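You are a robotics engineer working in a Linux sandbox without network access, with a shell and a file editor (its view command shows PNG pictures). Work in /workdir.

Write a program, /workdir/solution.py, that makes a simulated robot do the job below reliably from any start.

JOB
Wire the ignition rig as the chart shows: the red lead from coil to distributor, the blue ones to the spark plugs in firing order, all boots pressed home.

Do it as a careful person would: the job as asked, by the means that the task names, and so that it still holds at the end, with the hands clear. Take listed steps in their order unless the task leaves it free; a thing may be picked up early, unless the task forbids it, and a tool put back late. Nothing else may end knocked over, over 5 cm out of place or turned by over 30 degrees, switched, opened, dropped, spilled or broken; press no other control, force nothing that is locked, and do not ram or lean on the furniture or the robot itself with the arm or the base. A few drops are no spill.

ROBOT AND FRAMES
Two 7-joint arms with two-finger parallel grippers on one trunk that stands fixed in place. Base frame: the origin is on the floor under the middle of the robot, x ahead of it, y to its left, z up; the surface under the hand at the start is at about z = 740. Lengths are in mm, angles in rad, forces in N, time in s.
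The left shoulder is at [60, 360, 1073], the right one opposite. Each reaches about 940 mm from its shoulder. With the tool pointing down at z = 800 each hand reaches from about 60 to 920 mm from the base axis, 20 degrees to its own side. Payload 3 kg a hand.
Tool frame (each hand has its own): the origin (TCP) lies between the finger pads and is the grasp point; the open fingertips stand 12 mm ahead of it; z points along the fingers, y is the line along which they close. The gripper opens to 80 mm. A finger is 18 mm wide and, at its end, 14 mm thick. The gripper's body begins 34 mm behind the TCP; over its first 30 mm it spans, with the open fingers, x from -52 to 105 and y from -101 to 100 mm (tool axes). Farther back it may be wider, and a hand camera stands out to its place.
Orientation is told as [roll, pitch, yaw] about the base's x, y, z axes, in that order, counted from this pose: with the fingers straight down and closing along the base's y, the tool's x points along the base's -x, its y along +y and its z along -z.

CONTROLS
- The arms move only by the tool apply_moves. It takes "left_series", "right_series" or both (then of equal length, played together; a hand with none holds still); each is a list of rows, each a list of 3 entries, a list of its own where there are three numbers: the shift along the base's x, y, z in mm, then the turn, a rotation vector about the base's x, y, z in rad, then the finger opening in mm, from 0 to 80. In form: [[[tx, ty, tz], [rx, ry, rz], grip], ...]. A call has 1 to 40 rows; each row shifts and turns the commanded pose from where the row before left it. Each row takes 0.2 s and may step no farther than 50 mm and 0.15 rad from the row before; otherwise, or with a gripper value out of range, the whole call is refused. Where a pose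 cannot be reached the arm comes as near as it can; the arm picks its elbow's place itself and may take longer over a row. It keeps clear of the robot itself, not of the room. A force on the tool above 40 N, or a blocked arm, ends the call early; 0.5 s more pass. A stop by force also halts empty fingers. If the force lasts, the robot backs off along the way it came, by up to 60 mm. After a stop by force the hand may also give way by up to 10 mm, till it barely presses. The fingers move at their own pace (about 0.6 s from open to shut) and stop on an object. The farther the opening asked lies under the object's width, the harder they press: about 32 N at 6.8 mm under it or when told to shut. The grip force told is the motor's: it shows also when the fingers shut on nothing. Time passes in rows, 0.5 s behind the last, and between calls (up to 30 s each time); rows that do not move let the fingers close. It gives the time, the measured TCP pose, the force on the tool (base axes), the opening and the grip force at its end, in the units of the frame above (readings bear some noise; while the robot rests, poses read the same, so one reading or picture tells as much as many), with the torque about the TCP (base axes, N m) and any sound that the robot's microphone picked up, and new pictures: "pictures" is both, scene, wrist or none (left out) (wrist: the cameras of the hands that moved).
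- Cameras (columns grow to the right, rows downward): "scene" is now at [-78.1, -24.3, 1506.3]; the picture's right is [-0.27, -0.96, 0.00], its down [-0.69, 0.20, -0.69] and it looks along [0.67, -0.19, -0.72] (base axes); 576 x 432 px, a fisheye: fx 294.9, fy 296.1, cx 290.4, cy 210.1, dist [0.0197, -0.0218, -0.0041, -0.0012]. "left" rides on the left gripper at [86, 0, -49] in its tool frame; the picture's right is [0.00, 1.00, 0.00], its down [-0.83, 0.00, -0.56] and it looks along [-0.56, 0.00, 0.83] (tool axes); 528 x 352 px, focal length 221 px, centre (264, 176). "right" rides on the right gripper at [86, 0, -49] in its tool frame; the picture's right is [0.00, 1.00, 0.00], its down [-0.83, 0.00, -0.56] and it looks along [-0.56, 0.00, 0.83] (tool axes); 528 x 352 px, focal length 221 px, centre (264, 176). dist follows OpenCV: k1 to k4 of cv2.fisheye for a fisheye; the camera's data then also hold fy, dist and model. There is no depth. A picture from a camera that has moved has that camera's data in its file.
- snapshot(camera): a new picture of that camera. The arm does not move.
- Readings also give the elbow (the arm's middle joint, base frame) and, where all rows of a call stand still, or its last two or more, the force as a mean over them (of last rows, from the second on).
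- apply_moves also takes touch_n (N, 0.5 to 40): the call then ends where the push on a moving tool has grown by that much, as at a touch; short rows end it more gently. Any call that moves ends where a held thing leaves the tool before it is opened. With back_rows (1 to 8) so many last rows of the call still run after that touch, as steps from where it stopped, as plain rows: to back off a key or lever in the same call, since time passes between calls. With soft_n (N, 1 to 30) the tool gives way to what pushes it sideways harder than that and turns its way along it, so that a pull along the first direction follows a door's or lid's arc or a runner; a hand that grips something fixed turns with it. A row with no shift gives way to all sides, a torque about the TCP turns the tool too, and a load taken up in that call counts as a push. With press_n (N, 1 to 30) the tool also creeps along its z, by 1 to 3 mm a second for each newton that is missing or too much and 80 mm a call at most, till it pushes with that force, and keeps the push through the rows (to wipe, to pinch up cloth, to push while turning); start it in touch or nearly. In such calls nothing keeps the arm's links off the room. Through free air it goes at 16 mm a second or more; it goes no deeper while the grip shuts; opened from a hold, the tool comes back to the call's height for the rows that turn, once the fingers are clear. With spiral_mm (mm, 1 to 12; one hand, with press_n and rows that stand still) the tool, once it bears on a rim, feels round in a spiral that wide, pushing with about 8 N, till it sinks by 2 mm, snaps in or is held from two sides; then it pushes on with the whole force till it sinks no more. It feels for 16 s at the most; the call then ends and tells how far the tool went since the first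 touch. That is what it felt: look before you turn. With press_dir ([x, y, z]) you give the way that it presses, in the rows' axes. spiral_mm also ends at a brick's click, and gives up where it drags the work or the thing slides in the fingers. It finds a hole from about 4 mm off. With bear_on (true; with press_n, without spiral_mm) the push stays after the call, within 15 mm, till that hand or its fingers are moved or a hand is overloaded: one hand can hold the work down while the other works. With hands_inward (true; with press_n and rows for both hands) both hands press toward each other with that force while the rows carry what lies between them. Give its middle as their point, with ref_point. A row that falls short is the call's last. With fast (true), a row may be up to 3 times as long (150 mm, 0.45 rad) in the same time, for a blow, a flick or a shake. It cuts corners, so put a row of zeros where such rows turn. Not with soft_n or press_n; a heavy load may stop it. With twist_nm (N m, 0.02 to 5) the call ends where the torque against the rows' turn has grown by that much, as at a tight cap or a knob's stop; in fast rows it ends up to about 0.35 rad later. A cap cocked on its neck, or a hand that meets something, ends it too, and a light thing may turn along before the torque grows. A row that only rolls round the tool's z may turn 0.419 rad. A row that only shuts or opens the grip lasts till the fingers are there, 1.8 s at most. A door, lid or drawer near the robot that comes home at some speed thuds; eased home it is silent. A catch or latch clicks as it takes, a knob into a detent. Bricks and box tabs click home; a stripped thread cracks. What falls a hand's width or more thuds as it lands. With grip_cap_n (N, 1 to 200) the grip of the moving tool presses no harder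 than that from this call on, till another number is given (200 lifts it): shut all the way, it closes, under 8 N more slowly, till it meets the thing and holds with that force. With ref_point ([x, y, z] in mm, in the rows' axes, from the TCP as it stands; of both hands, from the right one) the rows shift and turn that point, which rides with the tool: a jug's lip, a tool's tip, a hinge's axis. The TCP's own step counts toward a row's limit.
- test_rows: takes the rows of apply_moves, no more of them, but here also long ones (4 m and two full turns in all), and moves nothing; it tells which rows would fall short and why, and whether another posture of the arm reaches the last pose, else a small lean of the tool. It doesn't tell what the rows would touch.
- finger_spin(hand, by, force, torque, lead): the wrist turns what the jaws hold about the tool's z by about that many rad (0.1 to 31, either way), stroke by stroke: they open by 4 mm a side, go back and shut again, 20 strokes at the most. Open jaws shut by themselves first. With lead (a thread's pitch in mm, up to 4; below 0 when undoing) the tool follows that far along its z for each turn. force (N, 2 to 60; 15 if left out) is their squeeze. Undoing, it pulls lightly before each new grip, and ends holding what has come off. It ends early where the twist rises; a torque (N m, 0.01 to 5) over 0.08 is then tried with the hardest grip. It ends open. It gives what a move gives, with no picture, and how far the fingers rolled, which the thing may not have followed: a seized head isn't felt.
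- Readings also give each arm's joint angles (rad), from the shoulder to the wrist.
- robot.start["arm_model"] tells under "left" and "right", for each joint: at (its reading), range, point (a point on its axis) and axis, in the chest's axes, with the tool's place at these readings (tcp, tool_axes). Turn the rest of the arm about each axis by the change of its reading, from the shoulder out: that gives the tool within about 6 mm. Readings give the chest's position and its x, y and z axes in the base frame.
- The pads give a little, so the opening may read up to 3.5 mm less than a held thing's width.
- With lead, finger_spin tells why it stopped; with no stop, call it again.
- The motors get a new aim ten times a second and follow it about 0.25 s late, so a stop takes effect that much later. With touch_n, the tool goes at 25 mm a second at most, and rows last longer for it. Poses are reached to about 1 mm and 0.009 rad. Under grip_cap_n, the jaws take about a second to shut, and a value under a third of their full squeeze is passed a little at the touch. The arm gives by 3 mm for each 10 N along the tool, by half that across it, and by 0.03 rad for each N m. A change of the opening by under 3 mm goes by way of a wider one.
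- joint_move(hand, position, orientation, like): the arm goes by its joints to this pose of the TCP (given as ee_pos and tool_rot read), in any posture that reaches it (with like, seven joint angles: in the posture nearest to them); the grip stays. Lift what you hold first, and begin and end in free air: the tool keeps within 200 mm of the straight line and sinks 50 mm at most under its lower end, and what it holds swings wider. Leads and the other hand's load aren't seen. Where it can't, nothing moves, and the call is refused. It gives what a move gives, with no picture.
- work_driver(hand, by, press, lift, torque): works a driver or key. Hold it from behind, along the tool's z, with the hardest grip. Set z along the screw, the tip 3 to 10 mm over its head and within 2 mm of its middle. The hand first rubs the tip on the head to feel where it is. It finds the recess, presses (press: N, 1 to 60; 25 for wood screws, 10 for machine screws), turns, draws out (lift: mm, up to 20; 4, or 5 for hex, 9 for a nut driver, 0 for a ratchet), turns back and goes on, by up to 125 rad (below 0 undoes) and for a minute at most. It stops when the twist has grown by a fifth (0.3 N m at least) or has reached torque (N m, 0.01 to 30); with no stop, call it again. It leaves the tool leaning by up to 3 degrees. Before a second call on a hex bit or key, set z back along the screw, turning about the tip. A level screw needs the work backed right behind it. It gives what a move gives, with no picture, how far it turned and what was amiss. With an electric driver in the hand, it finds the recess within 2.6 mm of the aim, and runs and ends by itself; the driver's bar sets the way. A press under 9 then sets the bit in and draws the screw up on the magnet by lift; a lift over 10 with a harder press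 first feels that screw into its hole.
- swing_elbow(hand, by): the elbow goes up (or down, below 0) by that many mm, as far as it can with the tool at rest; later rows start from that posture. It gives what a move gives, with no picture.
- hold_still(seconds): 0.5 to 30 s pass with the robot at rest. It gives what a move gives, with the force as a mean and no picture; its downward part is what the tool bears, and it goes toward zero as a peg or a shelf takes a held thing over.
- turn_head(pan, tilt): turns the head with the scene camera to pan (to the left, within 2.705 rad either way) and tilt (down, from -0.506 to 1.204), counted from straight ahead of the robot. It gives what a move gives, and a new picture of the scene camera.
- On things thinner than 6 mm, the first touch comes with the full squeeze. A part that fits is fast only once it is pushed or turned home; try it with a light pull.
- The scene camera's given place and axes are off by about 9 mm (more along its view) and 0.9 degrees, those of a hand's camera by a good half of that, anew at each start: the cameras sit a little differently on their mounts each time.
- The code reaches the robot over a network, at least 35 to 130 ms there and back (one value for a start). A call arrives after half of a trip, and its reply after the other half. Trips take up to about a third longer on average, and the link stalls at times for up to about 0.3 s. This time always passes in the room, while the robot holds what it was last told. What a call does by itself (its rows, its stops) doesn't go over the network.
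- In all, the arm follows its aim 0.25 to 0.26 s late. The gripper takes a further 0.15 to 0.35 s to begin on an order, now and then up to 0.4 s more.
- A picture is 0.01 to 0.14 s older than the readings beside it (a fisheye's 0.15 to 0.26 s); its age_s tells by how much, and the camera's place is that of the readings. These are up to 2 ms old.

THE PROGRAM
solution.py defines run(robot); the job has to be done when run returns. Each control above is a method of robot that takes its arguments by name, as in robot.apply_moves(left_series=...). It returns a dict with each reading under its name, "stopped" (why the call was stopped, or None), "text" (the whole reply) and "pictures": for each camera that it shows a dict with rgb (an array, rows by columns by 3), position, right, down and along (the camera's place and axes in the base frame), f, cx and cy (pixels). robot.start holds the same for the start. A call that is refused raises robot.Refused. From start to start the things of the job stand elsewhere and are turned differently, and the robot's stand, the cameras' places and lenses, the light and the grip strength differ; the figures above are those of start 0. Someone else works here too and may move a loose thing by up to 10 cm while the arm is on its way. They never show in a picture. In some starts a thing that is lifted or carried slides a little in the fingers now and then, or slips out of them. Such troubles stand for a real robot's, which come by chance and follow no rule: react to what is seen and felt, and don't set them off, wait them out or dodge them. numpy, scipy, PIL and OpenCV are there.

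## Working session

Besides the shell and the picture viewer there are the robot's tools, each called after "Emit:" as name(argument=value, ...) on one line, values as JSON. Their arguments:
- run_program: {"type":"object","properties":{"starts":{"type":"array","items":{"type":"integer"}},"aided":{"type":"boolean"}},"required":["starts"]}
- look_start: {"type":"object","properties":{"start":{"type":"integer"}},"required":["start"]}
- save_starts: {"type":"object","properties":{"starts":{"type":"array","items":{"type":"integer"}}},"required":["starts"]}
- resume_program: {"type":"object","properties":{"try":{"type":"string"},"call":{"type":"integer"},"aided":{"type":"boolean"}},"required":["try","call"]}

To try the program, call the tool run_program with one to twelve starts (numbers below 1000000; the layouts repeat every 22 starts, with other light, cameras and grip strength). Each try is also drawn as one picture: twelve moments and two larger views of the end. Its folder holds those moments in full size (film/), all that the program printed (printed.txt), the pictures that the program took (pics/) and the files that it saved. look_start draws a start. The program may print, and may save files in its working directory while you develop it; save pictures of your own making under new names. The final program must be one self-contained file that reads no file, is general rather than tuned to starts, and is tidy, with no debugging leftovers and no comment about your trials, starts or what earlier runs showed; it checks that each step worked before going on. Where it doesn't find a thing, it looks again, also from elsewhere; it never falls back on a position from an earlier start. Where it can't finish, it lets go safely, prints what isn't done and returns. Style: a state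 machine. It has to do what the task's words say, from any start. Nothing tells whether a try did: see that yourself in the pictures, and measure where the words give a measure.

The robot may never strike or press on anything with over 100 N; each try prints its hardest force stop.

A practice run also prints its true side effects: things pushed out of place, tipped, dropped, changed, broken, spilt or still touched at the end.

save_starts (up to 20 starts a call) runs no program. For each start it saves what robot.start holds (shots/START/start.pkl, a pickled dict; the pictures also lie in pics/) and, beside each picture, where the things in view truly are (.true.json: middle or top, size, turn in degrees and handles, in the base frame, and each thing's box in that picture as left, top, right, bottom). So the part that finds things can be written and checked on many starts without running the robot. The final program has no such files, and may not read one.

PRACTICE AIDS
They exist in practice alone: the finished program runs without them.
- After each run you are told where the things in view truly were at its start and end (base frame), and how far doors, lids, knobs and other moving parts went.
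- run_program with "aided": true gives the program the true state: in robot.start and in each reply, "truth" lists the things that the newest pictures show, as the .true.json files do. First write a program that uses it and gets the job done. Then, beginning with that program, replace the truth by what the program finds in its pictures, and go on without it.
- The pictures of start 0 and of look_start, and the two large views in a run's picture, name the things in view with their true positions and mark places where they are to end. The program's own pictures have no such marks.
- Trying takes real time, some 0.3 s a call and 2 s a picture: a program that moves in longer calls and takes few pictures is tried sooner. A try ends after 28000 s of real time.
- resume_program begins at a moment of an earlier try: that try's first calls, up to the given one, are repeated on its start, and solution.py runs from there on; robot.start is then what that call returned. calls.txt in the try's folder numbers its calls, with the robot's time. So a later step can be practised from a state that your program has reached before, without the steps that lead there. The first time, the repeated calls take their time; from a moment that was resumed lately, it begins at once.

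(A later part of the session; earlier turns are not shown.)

Emit:
run_program(starts=[0,9,14,16,17,18,7,10,21,1,3,8], aided=true)

```text
start 0: the program ran to its end; ended at 2025 s after 1456 calls; force stops 0; side effects: none; picture: runs/022_start0/film.png
truly, at the start (base frame, mm): blue ignition lead middle [499.0, 115.0, 744.0]; black tower boot middle [635.0, 128.0, 749.0], turned -71.0 degrees; orange plug boot middle [608.0, 188.0, 748.0], turned -71.0 degrees; blue ignition lead middle [431.0, 33.0, 747.0]; black tower boot middle [559.0, 16.0, 755.0], turned 72.0 degrees; orange plug boot middle [554.0, 37.0, 750.0], turned 103.0 degrees; blue ignition lead middle [429.0, -164.0, 746.0]; black tower boot middle [564.0, -164.0, 749.0], turned -77.0 degrees; orange plug boot middle [547.0, -114.0, 748.0], turned -81.0 degrees; blue ignition lead middle [424.0, -233.0, 746.0]; black tower boot middle [543.0, -297.0, 749.0], turned -106.0 degrees; orange plug boot middle [546.0, -263.0, 749.0], turned -118.0 degrees; red ignition lead middle [544.0, -403.0, 744.0]; black tower boot middle [649.0, -486.0, 749.0], turned -114.0 degrees; black tower boot middle [676.0, -426.0, 749.0], turned -114.0 degrees; wiring chart middle [853.0, -12.0, 873.0], turned -88.0 degrees
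truly, at the end (base frame, mm): blue ignition lead middle [434.0, -44.0, 763.0]; black tower boot middle [408.0, -212.0, 758.0], turned -172.0 degrees; orange plug boot middle [610.0, -27.0, 785.0], turned -90.0 degrees; blue ignition lead middle [479.0, 63.0, 767.0]; black tower boot middle [601.0, 64.0, 753.0], turned -77.0 degrees; orange plug boot middle [610.0, 65.0, 785.0], turned -90.0 degrees; blue ignition lead middle [431.0, -87.0, 757.0]; black tower boot middle [383.0, -257.0, 749.0], turned 179.0 degrees; orange plug boot middle [610.0, -73.0, 785.0], turned -90.0 degrees; blue ignition lead middle [433.0, 4.0, 753.0]; black tower boot middle [395.0, -165.0, 749.0], turned -178.0 degrees; orange plug boot middle [610.0, 19.0, 785.0], turned -90.0 degrees; red ignition lead middle [549.0, -245.0, 864.0]; black tower boot middle [657.0, -210.0, 860.0], turned 177.0 degrees; black tower boot middle [617.0, -330.0, 785.0], turned -91.0 degrees
Not done: plug 1 to the near left tower; plug 3 to the far left tower; plug 4 to the far right tower
sim 2025 real 1811 cpu 158 setbacks 2 errands 24

start 9: the program ran to its end; ended at 1482 s after 1047 calls; force stops 0; side effects: none; picture: runs/022_start9/film.png
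truly, at the start (base frame, mm): blue ignition lead middle [453.0, 279.0, 744.0]; black tower boot middle [573.0, 214.0, 749.0], turned -105.0 degrees; orange plug boot middle [583.0, 279.0, 748.0], turned -105.0 degrees; blue ignition lead middle [417.0, 107.0, 746.0]; black tower boot middle [553.0, 103.0, 749.0], turned -80.0 degrees; orange plug boot middle [534.0, 162.0, 748.0], turned -78.0 degrees; blue ignition lead middle [400.0, 65.0, 751.0]; black tower boot middle [445.0, -54.0, 750.0], turned 12.0 degrees; orange plug boot middle [476.0, -33.0, 749.0], turned 45.0 degrees; blue ignition lead middle [427.0, -123.0, 744.0]; black tower boot middle [559.0, -158.0, 749.0], turned -91.0 degrees; orange plug boot middle [553.0, -92.0, 748.0], turned -91.0 degrees; red ignition lead middle [481.0, -284.0, 744.0]; black tower boot middle [614.0, -284.0, 749.0], turned -76.0 degrees; black tower boot middle [598.0, -220.0, 749.0], turned -76.0 degrees; wiring chart middle [862.0, 128.0, 873.0], turned -88.0 degrees
truly, at the end (base frame, mm): blue ignition lead middle [556.0, -14.0, 863.0]; black tower boot middle [679.0, -82.0, 860.0], turned 175.0 degrees; orange plug boot middle [610.0, 77.0, 785.0], turned -90.0 degrees; blue ignition lead middle [543.0, 41.0, 859.0]; black tower boot middle [634.0, -82.0, 860.0], turned 176.0 degrees; orange plug boot middle [610.0, 169.0, 785.0], turned -90.0 degrees; blue ignition lead middle [588.0, 35.0, 851.0]; black tower boot middle [679.0, -37.0, 861.0], turned 1.0 degrees; orange plug boot middle [610.0, 123.0, 785.0], turned -90.0 degrees; blue ignition lead middle [544.0, 60.0, 844.0]; black tower boot middle [634.0, -37.0, 860.0], turned -21.0 degrees; orange plug boot middle [610.0, 215.0, 785.0], turned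 -88.0 degrees; red ignition lead middle [551.0, -106.0, 852.0]; black tower boot middle [656.0, -60.0, 860.0], turned 174.0 degrees; black tower boot middle [617.0, -180.0, 785.0], turned -91.0 degrees
All five leads are wired and pressed home.
sim 1482 real 1387 cpu 107 setbacks 2 errands 18

start 14: the program ran to its end; ended at 1942 s after 1262 calls; force stops 7, the hardest at 54 N; side effects: ig lead3 a is still touched; ig lead3 is still touched; picture: runs/022_start14/film.png
truly, at the start (base frame, mm): blue ignition lead middle [455.0, 144.0, 748.0]; black tower boot middle [555.0, 229.0, 764.0], turned 120.0 degrees; orange plug boot middle [540.0, 230.0, 749.0], turned 149.0 degrees; blue ignition lead middle [576.0, 50.0, 746.0]; black tower boot middle [701.0, 100.0, 749.0], turned -57.0 degrees; orange plug boot middle [663.0, 148.0, 748.0], turned -54.0 degrees; blue ignition lead middle [529.0, 57.0, 750.0]; black tower boot middle [627.0, -42.0, 749.0], turned -119.0 degrees; orange plug boot middle [666.0, 47.0, 750.0], turned -111.0 degrees; blue ignition lead middle [509.0, -156.0, 744.0]; black tower boot middle [642.0, -187.0, 749.0], turned -90.0 degrees; orange plug boot middle [634.0, -121.0, 748.0], turned -90.0 degrees; red ignition lead middle [580.0, -170.0, 750.0]; black tower boot middle [673.0, -263.0, 749.0], turned -120.0 degrees; black tower boot middle [706.0, -207.0, 749.0], turned -121.0 degrees
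truly, at the end (base frame, mm): blue ignition lead middle [546.0, 122.0, 762.0]; black tower boot middle [574.0, -44.0, 752.0], turned -155.0 degrees; orange plug boot middle [710.0, 165.0, 785.0], turned -90.0 degrees; blue ignition lead middle [532.0, 104.0, 755.0]; black tower boot middle [494.0, -66.0, 749.0], turned -178.0 degrees; orange plug boot middle [709.0, 120.0, 785.0], turned -92.0 degrees; blue ignition lead middle [530.0, 8.0, 756.0]; black tower boot middle [484.0, -163.0, 749.0], turned 180.0 degrees; orange plug boot middle [710.0, 27.0, 785.0], turned -90.0 degrees; blue ignition lead middle [572.0, -86.0, 925.0]; black tower boot middle [460.0, -219.0, 1081.0], turned 16.0 degrees; orange plug boot middle [705.0, 71.0, 787.0], turned -83.0 degrees; red ignition lead middle [649.0, -148.0, 866.0]; black tower boot middle [757.0, -110.0, 860.0], turned 178.0 degrees; black tower boot middle [717.0, -230.0, 785.0], turned -90.0 degrees
Not done: plug 1 to the near left tower; plug 3 to the far left tower; plug 4 to the far right tower
sim 1942 real 1703 cpu 153 setbacks 11 errands 20

start 16: the program ran to its end; ended at 1399 s after 982 calls; force stops 0; side effects: none; picture: runs/022_start16/film.png
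truly, at the start (base frame, mm): blue ignition lead middle [434.0, 208.0, 744.0]; black tower boot middle [567.0, 242.0, 749.0], turned -62.0 degrees; orange plug boot middle [530.0, 297.0, 748.0], turned -62.0 degrees; blue ignition lead middle [280.0, -43.0, 744.0]; black tower boot middle [417.0, -41.0, 749.0], turned -76.0 degrees; orange plug boot middle [394.0, 21.0, 748.0], turned -76.0 degrees; blue ignition lead middle [396.0, -35.0, 746.0]; black tower boot middle [527.0, -63.0, 749.0], turned -92.0 degrees; orange plug boot middle [523.0, 3.0, 748.0], turned -92.0 degrees; blue ignition lead middle [279.0, -174.0, 746.0]; black tower boot middle [407.0, -166.0, 757.0], turned 83.0 degrees; orange plug boot middle [399.0, -147.0, 749.0], turned 113.0 degrees; red ignition lead middle [316.0, -281.0, 744.0]; black tower boot middle [450.0, -305.0, 749.0], turned -89.0 degrees; black tower boot middle [440.0, -260.0, 749.0], turned -97.0 degrees; wiring chart middle [815.0, 6.0, 873.0], turned -88.0 degrees
truly, at the end (base frame, mm): blue ignition lead middle [537.0, -15.0, 853.0]; black tower boot middle [629.0, -87.0, 861.0], turned 14.0 degrees; orange plug boot middle [560.0, 73.0, 785.0], turned -90.0 degrees; blue ignition lead middle [493.0, -8.0, 861.0]; black tower boot middle [585.0, -132.0, 860.0], turned 177.0 degrees; orange plug boot middle [560.0, 119.0, 785.0], turned -89.0 degrees; blue ignition lead middle [508.0, -67.0, 862.0]; black tower boot middle [629.0, -132.0, 860.0], turned 156.0 degrees; orange plug boot middle [560.0, 27.0, 785.0], turned -90.0 degrees; blue ignition lead middle [494.0, 10.0, 846.0]; black tower boot middle [584.0, -87.0, 860.0], turned -1.0 degrees; orange plug boot middle [560.0, 164.0, 785.0], turned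 -88.0 degrees; red ignition lead middle [497.0, -150.0, 859.0]; black tower boot middle [606.0, -110.0, 860.0], turned 177.0 degrees; black tower boot middle [567.0, -230.0, 785.0], turned -91.0 degrees
All five leads are wired and pressed home.
sim 1399 real 1370 cpu 107 setbacks 1 errands 17

start 17: the program ran to its end; ended at 1670 s after 1161 calls; force stops 1, the hardest at 40 N; side effects: none; picture: runs/022_start17/film.png
truly, at the start (base frame, mm): blue ignition lead middle [425.0, 229.0, 744.0]; black tower boot middle [551.0, 177.0, 749.0], turned -98.0 degrees; orange plug boot middle [554.0, 244.0, 748.0], turned -99.0 degrees; blue ignition lead middle [464.0, 58.0, 744.0]; black tower boot middle [599.0, 42.0, 749.0], turned -83.0 degrees; orange plug boot middle [585.0, 106.0, 748.0], turned -83.0 degrees; blue ignition lead middle [431.0, -44.0, 744.0]; black tower boot middle [562.0, -83.0, 749.0], turned -93.0 degrees; orange plug boot middle [559.0, -16.0, 748.0], turned -93.0 degrees; blue ignition lead middle [581.0, -211.0, 745.0]; black tower boot middle [595.0, -77.0, 750.0], turned 161.0 degrees; orange plug boot middle [637.0, -96.0, 749.0], turned 169.0 degrees; red ignition lead middle [635.0, -391.0, 744.0]; black tower boot middle [693.0, -277.0, 749.0], turned -13.0 degrees; black tower boot middle [660.0, -261.0, 749.0], turned -24.0 degrees
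truly, at the end (base frame, mm): blue ignition lead middle [607.0, -62.0, 867.0]; black tower boot middle [729.0, -132.0, 860.0], turned 170.0 degrees; orange plug boot middle [660.0, 27.0, 785.0], turned -90.0 degrees; blue ignition lead middle [636.0, -13.0, 853.0]; black tower boot middle [729.0, -87.0, 861.0], turned 12.0 degrees; orange plug boot middle [660.0, 73.0, 785.0], turned -90.0 degrees; blue ignition lead middle [592.0, 11.0, 845.0]; black tower boot middle [684.0, -87.0, 861.0], turned -2.0 degrees; orange plug boot middle [660.0, 164.0, 785.0], turned -88.0 degrees; blue ignition lead middle [593.0, -8.0, 860.0]; black tower boot middle [684.0, -132.0, 860.0], turned 176.0 degrees; orange plug boot middle [660.0, 119.0, 785.0], turned -89.0 degrees; red ignition lead middle [599.0, -145.0, 860.0]; black tower boot middle [707.0, -110.0, 860.0], turned 176.0 degrees; black tower boot middle [667.0, -230.0, 785.0], turned -90.0 degrees
All five leads are wired and pressed home.
sim 1670 real 1549 cpu 114 setbacks 2 errands 20

start 18: the program ran to its end; ended at 1224 s after 896 calls; force stops 7, the hardest at 44 N; side effects: none; picture: runs/022_start18/film.png
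truly, at the start (base frame, mm): blue ignition lead middle [545.0, 255.0, 744.0]; black tower boot middle [648.0, 165.0, 749.0], turned -117.0 degrees; orange plug boot middle [673.0, 227.0, 748.0], turned -117.0 degrees; blue ignition lead middle [440.0, 107.0, 746.0]; black tower boot middle [565.0, 75.0, 749.0], turned 68.0 degrees; orange plug boot middle [562.0, 125.0, 750.0], turned 105.0 degrees; blue ignition lead middle [520.0, 14.0, 744.0]; black tower boot middle [632.0, -65.0, 749.0], turned -113.0 degrees; orange plug boot middle [648.0, -1.0, 748.0], turned -112.0 degrees; blue ignition lead middle [472.0, -184.0, 744.0]; black tower boot middle [611.0, -196.0, 749.0], turned -83.0 degrees; orange plug boot middle [589.0, -133.0, 748.0], turned -83.0 degrees; red ignition lead middle [413.0, -292.0, 744.0]; black tower boot middle [544.0, -312.0, 749.0], turned -85.0 degrees; black tower boot middle [540.0, -250.0, 749.0], turned -85.0 degrees; wiring chart middle [896.0, 104.0, 873.0], turned -89.0 degrees
truly, at the end (base frame, mm): blue ignition lead middle [480.0, 7.0, 757.0]; black tower boot middle [436.0, -165.0, 749.0], turned 179.0 degrees; orange plug boot middle [660.0, 27.0, 785.0], turned -90.0 degrees; blue ignition lead middle [564.0, 385.0, 745.0]; black tower boot middle [699.0, 441.0, 750.0], turned 99.0 degrees; orange plug boot middle [685.0, 327.0, 749.0], turned 84.0 degrees; blue ignition lead middle [485.0, 105.0, 752.0]; black tower boot middle [446.0, -63.0, 749.0], turned -178.0 degrees; orange plug boot middle [660.0, 119.0, 785.0], turned -90.0 degrees; blue ignition lead middle [515.0, 146.0, 772.0]; black tower boot middle [589.0, 279.0, 753.0], turned -45.0 degrees; orange plug boot middle [646.0, 77.0, 785.0], turned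 -98.0 degrees; red ignition lead middle [599.0, -146.0, 865.0]; black tower boot middle [667.0, -230.0, 785.0], turned -91.0 degrees
Not done: plug 1 to the near left tower; plug 3 to the far left tower; plug 4 to the far right tower
sim 1224 real 1074 cpu 90 setbacks 8 errands 16

start 7: the program ran to its end; ended at 2276 s after 1531 calls; force stops 1, the hardest at 40 N; side effects: none; picture: runs/022_start7/film.png
truly, at the start (base frame, mm): blue ignition lead middle [450.0, 146.0, 744.0]; black tower boot middle [584.0, 120.0, 749.0], turned -87.0 degrees; orange plug boot middle [574.0, 186.0, 748.0], turned -87.0 degrees; blue ignition lead middle [382.0, -37.0, 745.0]; black tower boot middle [490.0, -133.0, 756.0], turned -117.0 degrees; orange plug boot middle [520.0, -14.0, 748.0], turned -97.0 degrees; blue ignition lead middle [533.0, -83.0, 744.0]; black tower boot middle [668.0, -67.0, 749.0], turned -71.0 degrees; orange plug boot middle [644.0, -17.0, 748.0], turned -73.0 degrees; blue ignition lead middle [481.0, -247.0, 744.0]; black tower boot middle [615.0, -220.0, 749.0], turned -67.0 degrees; orange plug boot middle [583.0, -168.0, 748.0], turned -67.0 degrees; red ignition lead middle [477.0, -375.0, 746.0]; black tower boot middle [595.0, -415.0, 750.0], turned 64.0 degrees; black tower boot middle [605.0, -380.0, 749.0], turned 95.0 degrees
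truly, at the end (base frame, mm): blue ignition lead middle [567.0, -102.0, 858.0]; black tower boot middle [683.0, -137.0, 862.0], turned -4.0 degrees; orange plug boot middle [658.0, -23.0, 786.0], turned -89.0 degrees; blue ignition lead middle [501.0, -20.0, 757.0]; black tower boot middle [540.0, -181.0, 749.0], turned -152.0 degrees; orange plug boot middle [660.0, 23.0, 785.0], turned -90.0 degrees; blue ignition lead middle [504.0, 10.0, 755.0]; black tower boot middle [548.0, -157.0, 749.0], turned -151.0 degrees; orange plug boot middle [660.0, 69.0, 785.0], turned -90.0 degrees; blue ignition lead middle [537.0, 101.0, 755.0]; black tower boot middle [665.0, 116.0, 749.0], turned -71.0 degrees; orange plug boot middle [660.0, 115.0, 785.0], turned -90.0 degrees; red ignition lead middle [601.0, -203.0, 876.0]; black tower boot middle [667.0, -279.0, 785.0], turned 87.0 degrees; black tower boot middle [706.0, -160.0, 860.0], turned -2.0 degrees
Not done: plug 3 to the far left tower; plug 4 to the far right tower; plug 2 to the near right towe
sim 2276 real 1938 cpu 227 setbacks 5 errands 24

start 10: the program ran to its end; ended at 2235 s after 1473 calls; force stops 2, the hardest at 46 N; side effects: none; picture: runs/022_start10/film.png
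truly, at the start (base frame, mm): blue ignition lead middle [396.0, 222.0, 744.0]; black tower boot middle [528.0, 184.0, 749.0], turned -92.0 degrees; orange plug boot middle [523.0, 251.0, 748.0], turned -92.0 degrees; blue ignition lead middle [335.0, 59.0, 744.0]; black tower boot middle [471.0, 70.0, 749.0], turned -72.0 degrees; orange plug boot middle [444.0, 130.0, 748.0], turned -72.0 degrees; blue ignition lead middle [342.0, -40.0, 744.0]; black tower boot middle [474.0, -75.0, 749.0], turned -92.0 degrees; orange plug boot middle [469.0, -9.0, 748.0], turned -92.0 degrees; blue ignition lead middle [394.0, -139.0, 744.0]; black tower boot middle [517.0, -185.0, 749.0], turned -96.0 degrees; orange plug boot middle [525.0, -138.0, 748.0], turned -101.0 degrees; red ignition lead middle [382.0, -306.0, 746.0]; black tower boot middle [501.0, -333.0, 750.0], turned 67.0 degrees; black tower boot middle [511.0, -306.0, 749.0], turned 98.0 degrees; wiring chart middle [782.0, 8.0, 873.0], turned -88.0 degrees
truly, at the end (base frame, mm): blue ignition lead middle [475.0, -62.0, 851.0]; black tower boot middle [584.0, -87.0, 860.0], turned -9.0 degrees; orange plug boot middle [559.0, 27.0, 784.0], turned -89.0 degrees; blue ignition lead middle [444.0, 30.0, 768.0]; black tower boot middle [579.0, 18.0, 767.0], turned -85.0 degrees; orange plug boot middle [559.0, 73.0, 785.0], turned -90.0 degrees; blue ignition lead middle [435.0, 149.0, 755.0]; black tower boot middle [565.0, 144.0, 749.0], turned -79.0 degrees; orange plug boot middle [560.0, 165.0, 785.0], turned -90.0 degrees; blue ignition lead middle [384.0, 88.0, 761.0]; black tower boot middle [373.0, -85.0, 751.0], turned -166.0 degrees; orange plug boot middle [558.0, 119.0, 785.0], turned -90.0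 degrees; red ignition lead middle [499.0, -145.0, 865.0]; black tower boot middle [607.0, -110.0, 860.0], turned -180.0 degrees; black tower boot middle [567.0, -230.0, 785.0], turned -91.0 degrees
Not done: plug 3 to the far left tower; plug 4 to the far right tower; plug 2 to the near right towe
sim 2235 real 1949 cpu 238 setbacks 7 errands 24

start 21: the program ran to its end; ended at 1886 s after 1259 calls; force stops 0; side effects: none; picture: runs/022_start21/film.png
truly, at the start (base frame, mm): blue ignition lead middle [443.0, 275.0, 744.0]; black tower boot middle [563.0, 209.0, 749.0], turned -105.0 degrees; orange plug boot middle [574.0, 274.0, 748.0], turned -105.0 degrees; blue ignition lead middle [392.0, 96.0, 744.0]; black tower boot middle [527.0, 73.0, 749.0], turned -86.0 degrees; orange plug boot middle [516.0, 139.0, 748.0], turned -86.0 degrees; blue ignition lead middle [385.0, -59.0, 744.0]; black tower boot middle [522.0, -62.0, 749.0], turned -78.0 degrees; orange plug boot middle [501.0, 1.0, 748.0], turned -78.0 degrees; blue ignition lead middle [454.0, -189.0, 744.0]; black tower boot middle [587.0, -171.0, 749.0], turned -67.0 degrees; orange plug boot middle [564.0, -118.0, 748.0], turned -72.0 degrees; red ignition lead middle [450.0, -277.0, 750.0]; black tower boot middle [559.0, -341.0, 750.0], turned 50.0 degrees; black tower boot middle [569.0, -318.0, 751.0], turned 80.0 degrees; wiring chart middle [832.0, 29.0, 873.0], turned -90.0 degrees
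truly, at the end (base frame, mm): blue ignition lead middle [440.0, 12.0, 756.0]; black tower boot middle [420.0, -157.0, 749.0], turned -174.0 degrees; orange plug boot middle [609.0, 27.0, 785.0], turned -90.0 degrees; blue ignition lead middle [528.0, -18.0, 873.0]; black tower boot middle [634.0, -87.0, 860.0], turned -8.0 degrees; orange plug boot middle [610.0, 73.0, 785.0], turned -90.0 degrees; blue ignition lead middle [485.0, 163.0, 765.0]; black tower boot middle [616.0, 151.0, 753.0], turned -87.0 degrees; orange plug boot middle [610.0, 165.0, 785.0], turned -90.0 degrees; blue ignition lead middle [448.0, 113.0, 753.0]; black tower boot middle [458.0, -43.0, 749.0], turned -159.0 degrees; orange plug boot middle [610.0, 119.0, 785.0], turned -90.0 degrees; red ignition lead middle [552.0, -154.0, 876.0]; black tower boot middle [617.0, -229.0, 785.0], turned 89.0 degrees; black tower boot middle [657.0, -110.0, 860.0], turned -2.0 degrees
Not done: plug 3 to the far left tower; plug 4 to the far right tower; plug 2 to the near right towe
sim 1886 real 1616 cpu 185 setbacks 8 errands 17

start 1: the program ran to its end; ended at 1942 s after 1268 calls; force stops 6, the hardest at 53 N; side effects: none; picture: runs/022_start1/film.png
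truly, at the start (base frame, mm): blue ignition lead middle [289.0, 136.0, 744.0]; black tower boot middle [424.0, 158.0, 749.0], turned -67.0 degrees; orange plug boot middle [392.0, 216.0, 748.0], turned -67.0 degrees; blue ignition lead middle [308.0, -26.0, 746.0]; black tower boot middle [447.0, -34.0, 749.0], turned -78.0 degrees; orange plug boot middle [418.0, 50.0, 750.0], turned -71.0 degrees; blue ignition lead middle [423.0, 37.0, 744.0]; black tower boot middle [540.0, -34.0, 749.0], turned -108.0 degrees; orange plug boot middle [553.0, 31.0, 748.0], turned -108.0 degrees; blue ignition lead middle [398.0, -218.0, 746.0]; black tower boot middle [530.0, -187.0, 749.0], turned -64.0 degrees; orange plug boot middle [499.0, -136.0, 748.0], turned -65.0 degrees; red ignition lead middle [436.0, -283.0, 747.0]; black tower boot middle [533.0, -376.0, 749.0], turned -122.0 degrees; black tower boot middle [557.0, -329.0, 750.0], turned -124.0 degrees; wiring chart middle [794.0, 55.0, 873.0], turned -97.0 degrees
truly, at the end (base frame, mm): blue ignition lead middle [443.0, 3.0, 818.0]; black tower boot middle [546.0, -75.0, 759.0], turned -58.0 degrees; orange plug boot middle [556.0, 73.0, 786.0], turned -90.0 degrees; blue ignition lead middle [519.0, -56.0, 875.0]; black tower boot middle [630.0, -87.0, 862.0], turned -23.0 degrees; orange plug boot middle [559.0, 27.0, 785.0], turned -89.0 degrees; blue ignition lead middle [490.0, 14.0, 825.0]; black tower boot middle [584.0, -87.0, 860.0], turned -14.0 degrees; orange plug boot middle [560.0, 164.0, 785.0], turned -88.0 degrees; blue ignition lead middle [385.0, 103.0, 754.0]; black tower boot middle [352.0, -66.0, 749.0], turned -176.0 degrees; orange plug boot middle [560.0, 119.0, 785.0], turned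 -90.0 degrees; red ignition lead middle [498.0, -150.0, 863.0]; black tower boot middle [607.0, -110.0, 860.0], turned 174.0 degrees; black tower boot middle [567.0, -230.0, 785.0], turned -91.0 degrees
Not done: plug 4 to the far right tower; plug 2 to the near right tower
sim 1942 real 1717 cpu 172 setbacks 8 errands 22

start 3: the program ran to its end; ended at 1336 s after 910 calls; force stops 0; side effects: none; picture: runs/022_start3/film.png
truly, at the start (base frame, mm): blue ignition lead middle [358.0, 255.0, 744.0]; black tower boot middle [494.0, 255.0, 749.0], turned -76.0 degrees; orange plug boot middle [472.0, 318.0, 748.0], turned -76.0 degrees; blue ignition lead middle [457.0, 203.0, 744.0]; black tower boot middle [585.0, 194.0, 749.0], turned -92.0 degrees; orange plug boot middle [581.0, 260.0, 748.0], turned -91.0 degrees; blue ignition lead middle [458.0, 94.0, 744.0]; black tower boot middle [590.0, 60.0, 749.0], turned -91.0 degrees; orange plug boot middle [585.0, 126.0, 748.0], turned -91.0 degrees; blue ignition lead middle [493.0, -54.0, 744.0]; black tower boot middle [628.0, -75.0, 749.0], turned -85.0 degrees; orange plug boot middle [615.0, -10.0, 748.0], turned -85.0 degrees; red ignition lead middle [421.0, -226.0, 744.0]; black tower boot middle [550.0, -189.0, 749.0], turned -60.0 degrees; black tower boot middle [516.0, -132.0, 749.0], turned -60.0 degrees
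truly, at the end (base frame, mm): blue ignition lead middle [607.0, 39.0, 867.0]; black tower boot middle [729.0, -32.0, 860.0], turned 173.0 degrees; orange plug boot middle [660.0, 127.0, 785.0], turned -90.0 degrees; blue ignition lead middle [590.0, 86.0, 859.0]; black tower boot middle [684.0, -32.0, 860.0], turned 177.0 degrees; orange plug boot middle [660.0, 219.0, 785.0], turned -90.0 degrees; blue ignition lead middle [594.0, 113.0, 852.0]; black tower boot middle [684.0, 13.0, 861.0], turned -7.0 degrees; orange plug boot middle [660.0, 265.0, 785.0], turned -88.0 degrees; blue ignition lead middle [633.0, 91.0, 858.0]; black tower boot middle [729.0, 14.0, 861.0], turned 16.0 degrees; orange plug boot middle [660.0, 173.0, 785.0], turned -90.0 degrees; red ignition lead middle [599.0, -42.0, 859.0]; black tower boot middle [707.0, -10.0, 860.0], turned 176.0 degrees; black tower boot middle [667.0, -130.0, 785.0], turned -90.0 degrees
All five leads are wired and pressed home.
sim 1336 real 1226 cpu 95 setbacks 0 errands 16

start 8: the program ran to its end; ended at 1846 s after 1255 calls; force stops 0; side effects: none; picture: runs/022_start8/film.png
truly, at the start (base frame, mm): blue ignition lead middle [608.0, 83.0, 744.0]; black tower boot middle [738.0, 126.0, 749.0], turned -58.0 degrees; orange plug boot middle [697.0, 178.0, 748.0], turned -58.0 degrees; blue ignition lead middle [420.0, -117.0, 744.0]; black tower boot middle [557.0, -143.0, 749.0], turned -87.0 degrees; orange plug boot middle [539.0, -54.0, 753.0], turned -76.0 degrees; blue ignition lead middle [520.0, -63.0, 746.0]; black tower boot middle [634.0, -136.0, 749.0], turned -110.0 degrees; orange plug boot middle [649.0, -81.0, 748.0], turned -111.0 degrees; blue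 ignition lead middle [529.0, -207.0, 744.0]; black tower boot middle [650.0, -270.0, 749.0], turned -104.0 degrees; orange plug boot middle [659.0, -204.0, 748.0], turned -104.0 degrees; red ignition lead middle [630.0, -393.0, 744.0]; black tower boot middle [728.0, -484.0, 749.0], turned -119.0 degrees; black tower boot middle [759.0, -426.0, 749.0], turned -119.0 degrees; ear defenders middle [950.0, 330.0, 781.0], turned -65.0 degrees
truly, at the end (base frame, mm): blue ignition lead middle [543.0, -48.0, 763.0]; black tower boot middle [542.0, -215.0, 749.0], turned -168.0 degrees; orange plug boot middle [710.0, -27.0, 785.0], turned -90.0 degrees; blue ignition lead middle [536.0, 3.0, 753.0]; black tower boot middle [506.0, -165.0, 749.0], turned -175.0 degrees; orange plug boot middle [710.0, 19.0, 785.0], turned -90.0 degrees; blue ignition lead middle [534.0, -98.0, 755.0]; black tower boot middle [505.0, -271.0, 749.0], turned -176.0 degrees; orange plug boot middle [710.0, -73.0, 785.0], turned -90.0 degrees; blue ignition lead middle [468.0, -21.0, 754.0]; black tower boot middle [575.0, 66.0, 763.0], turned 113.0 degrees; orange plug boot middle [602.0, -21.0, 756.0], turned 107.0 degrees; red ignition lead middle [649.0, -243.0, 863.0]; black tower boot middle [757.0, -210.0, 860.0], turned 179.0 degrees; black tower boot middle [717.0, -330.0, 785.0], turned -91.0 degrees
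Not done: plug 1 to the near left tower; plug 3 to the far left tower; plug 4 to the far right tower
sim 1846 real 1613 cpu 135 setbacks 8 errands 21
```

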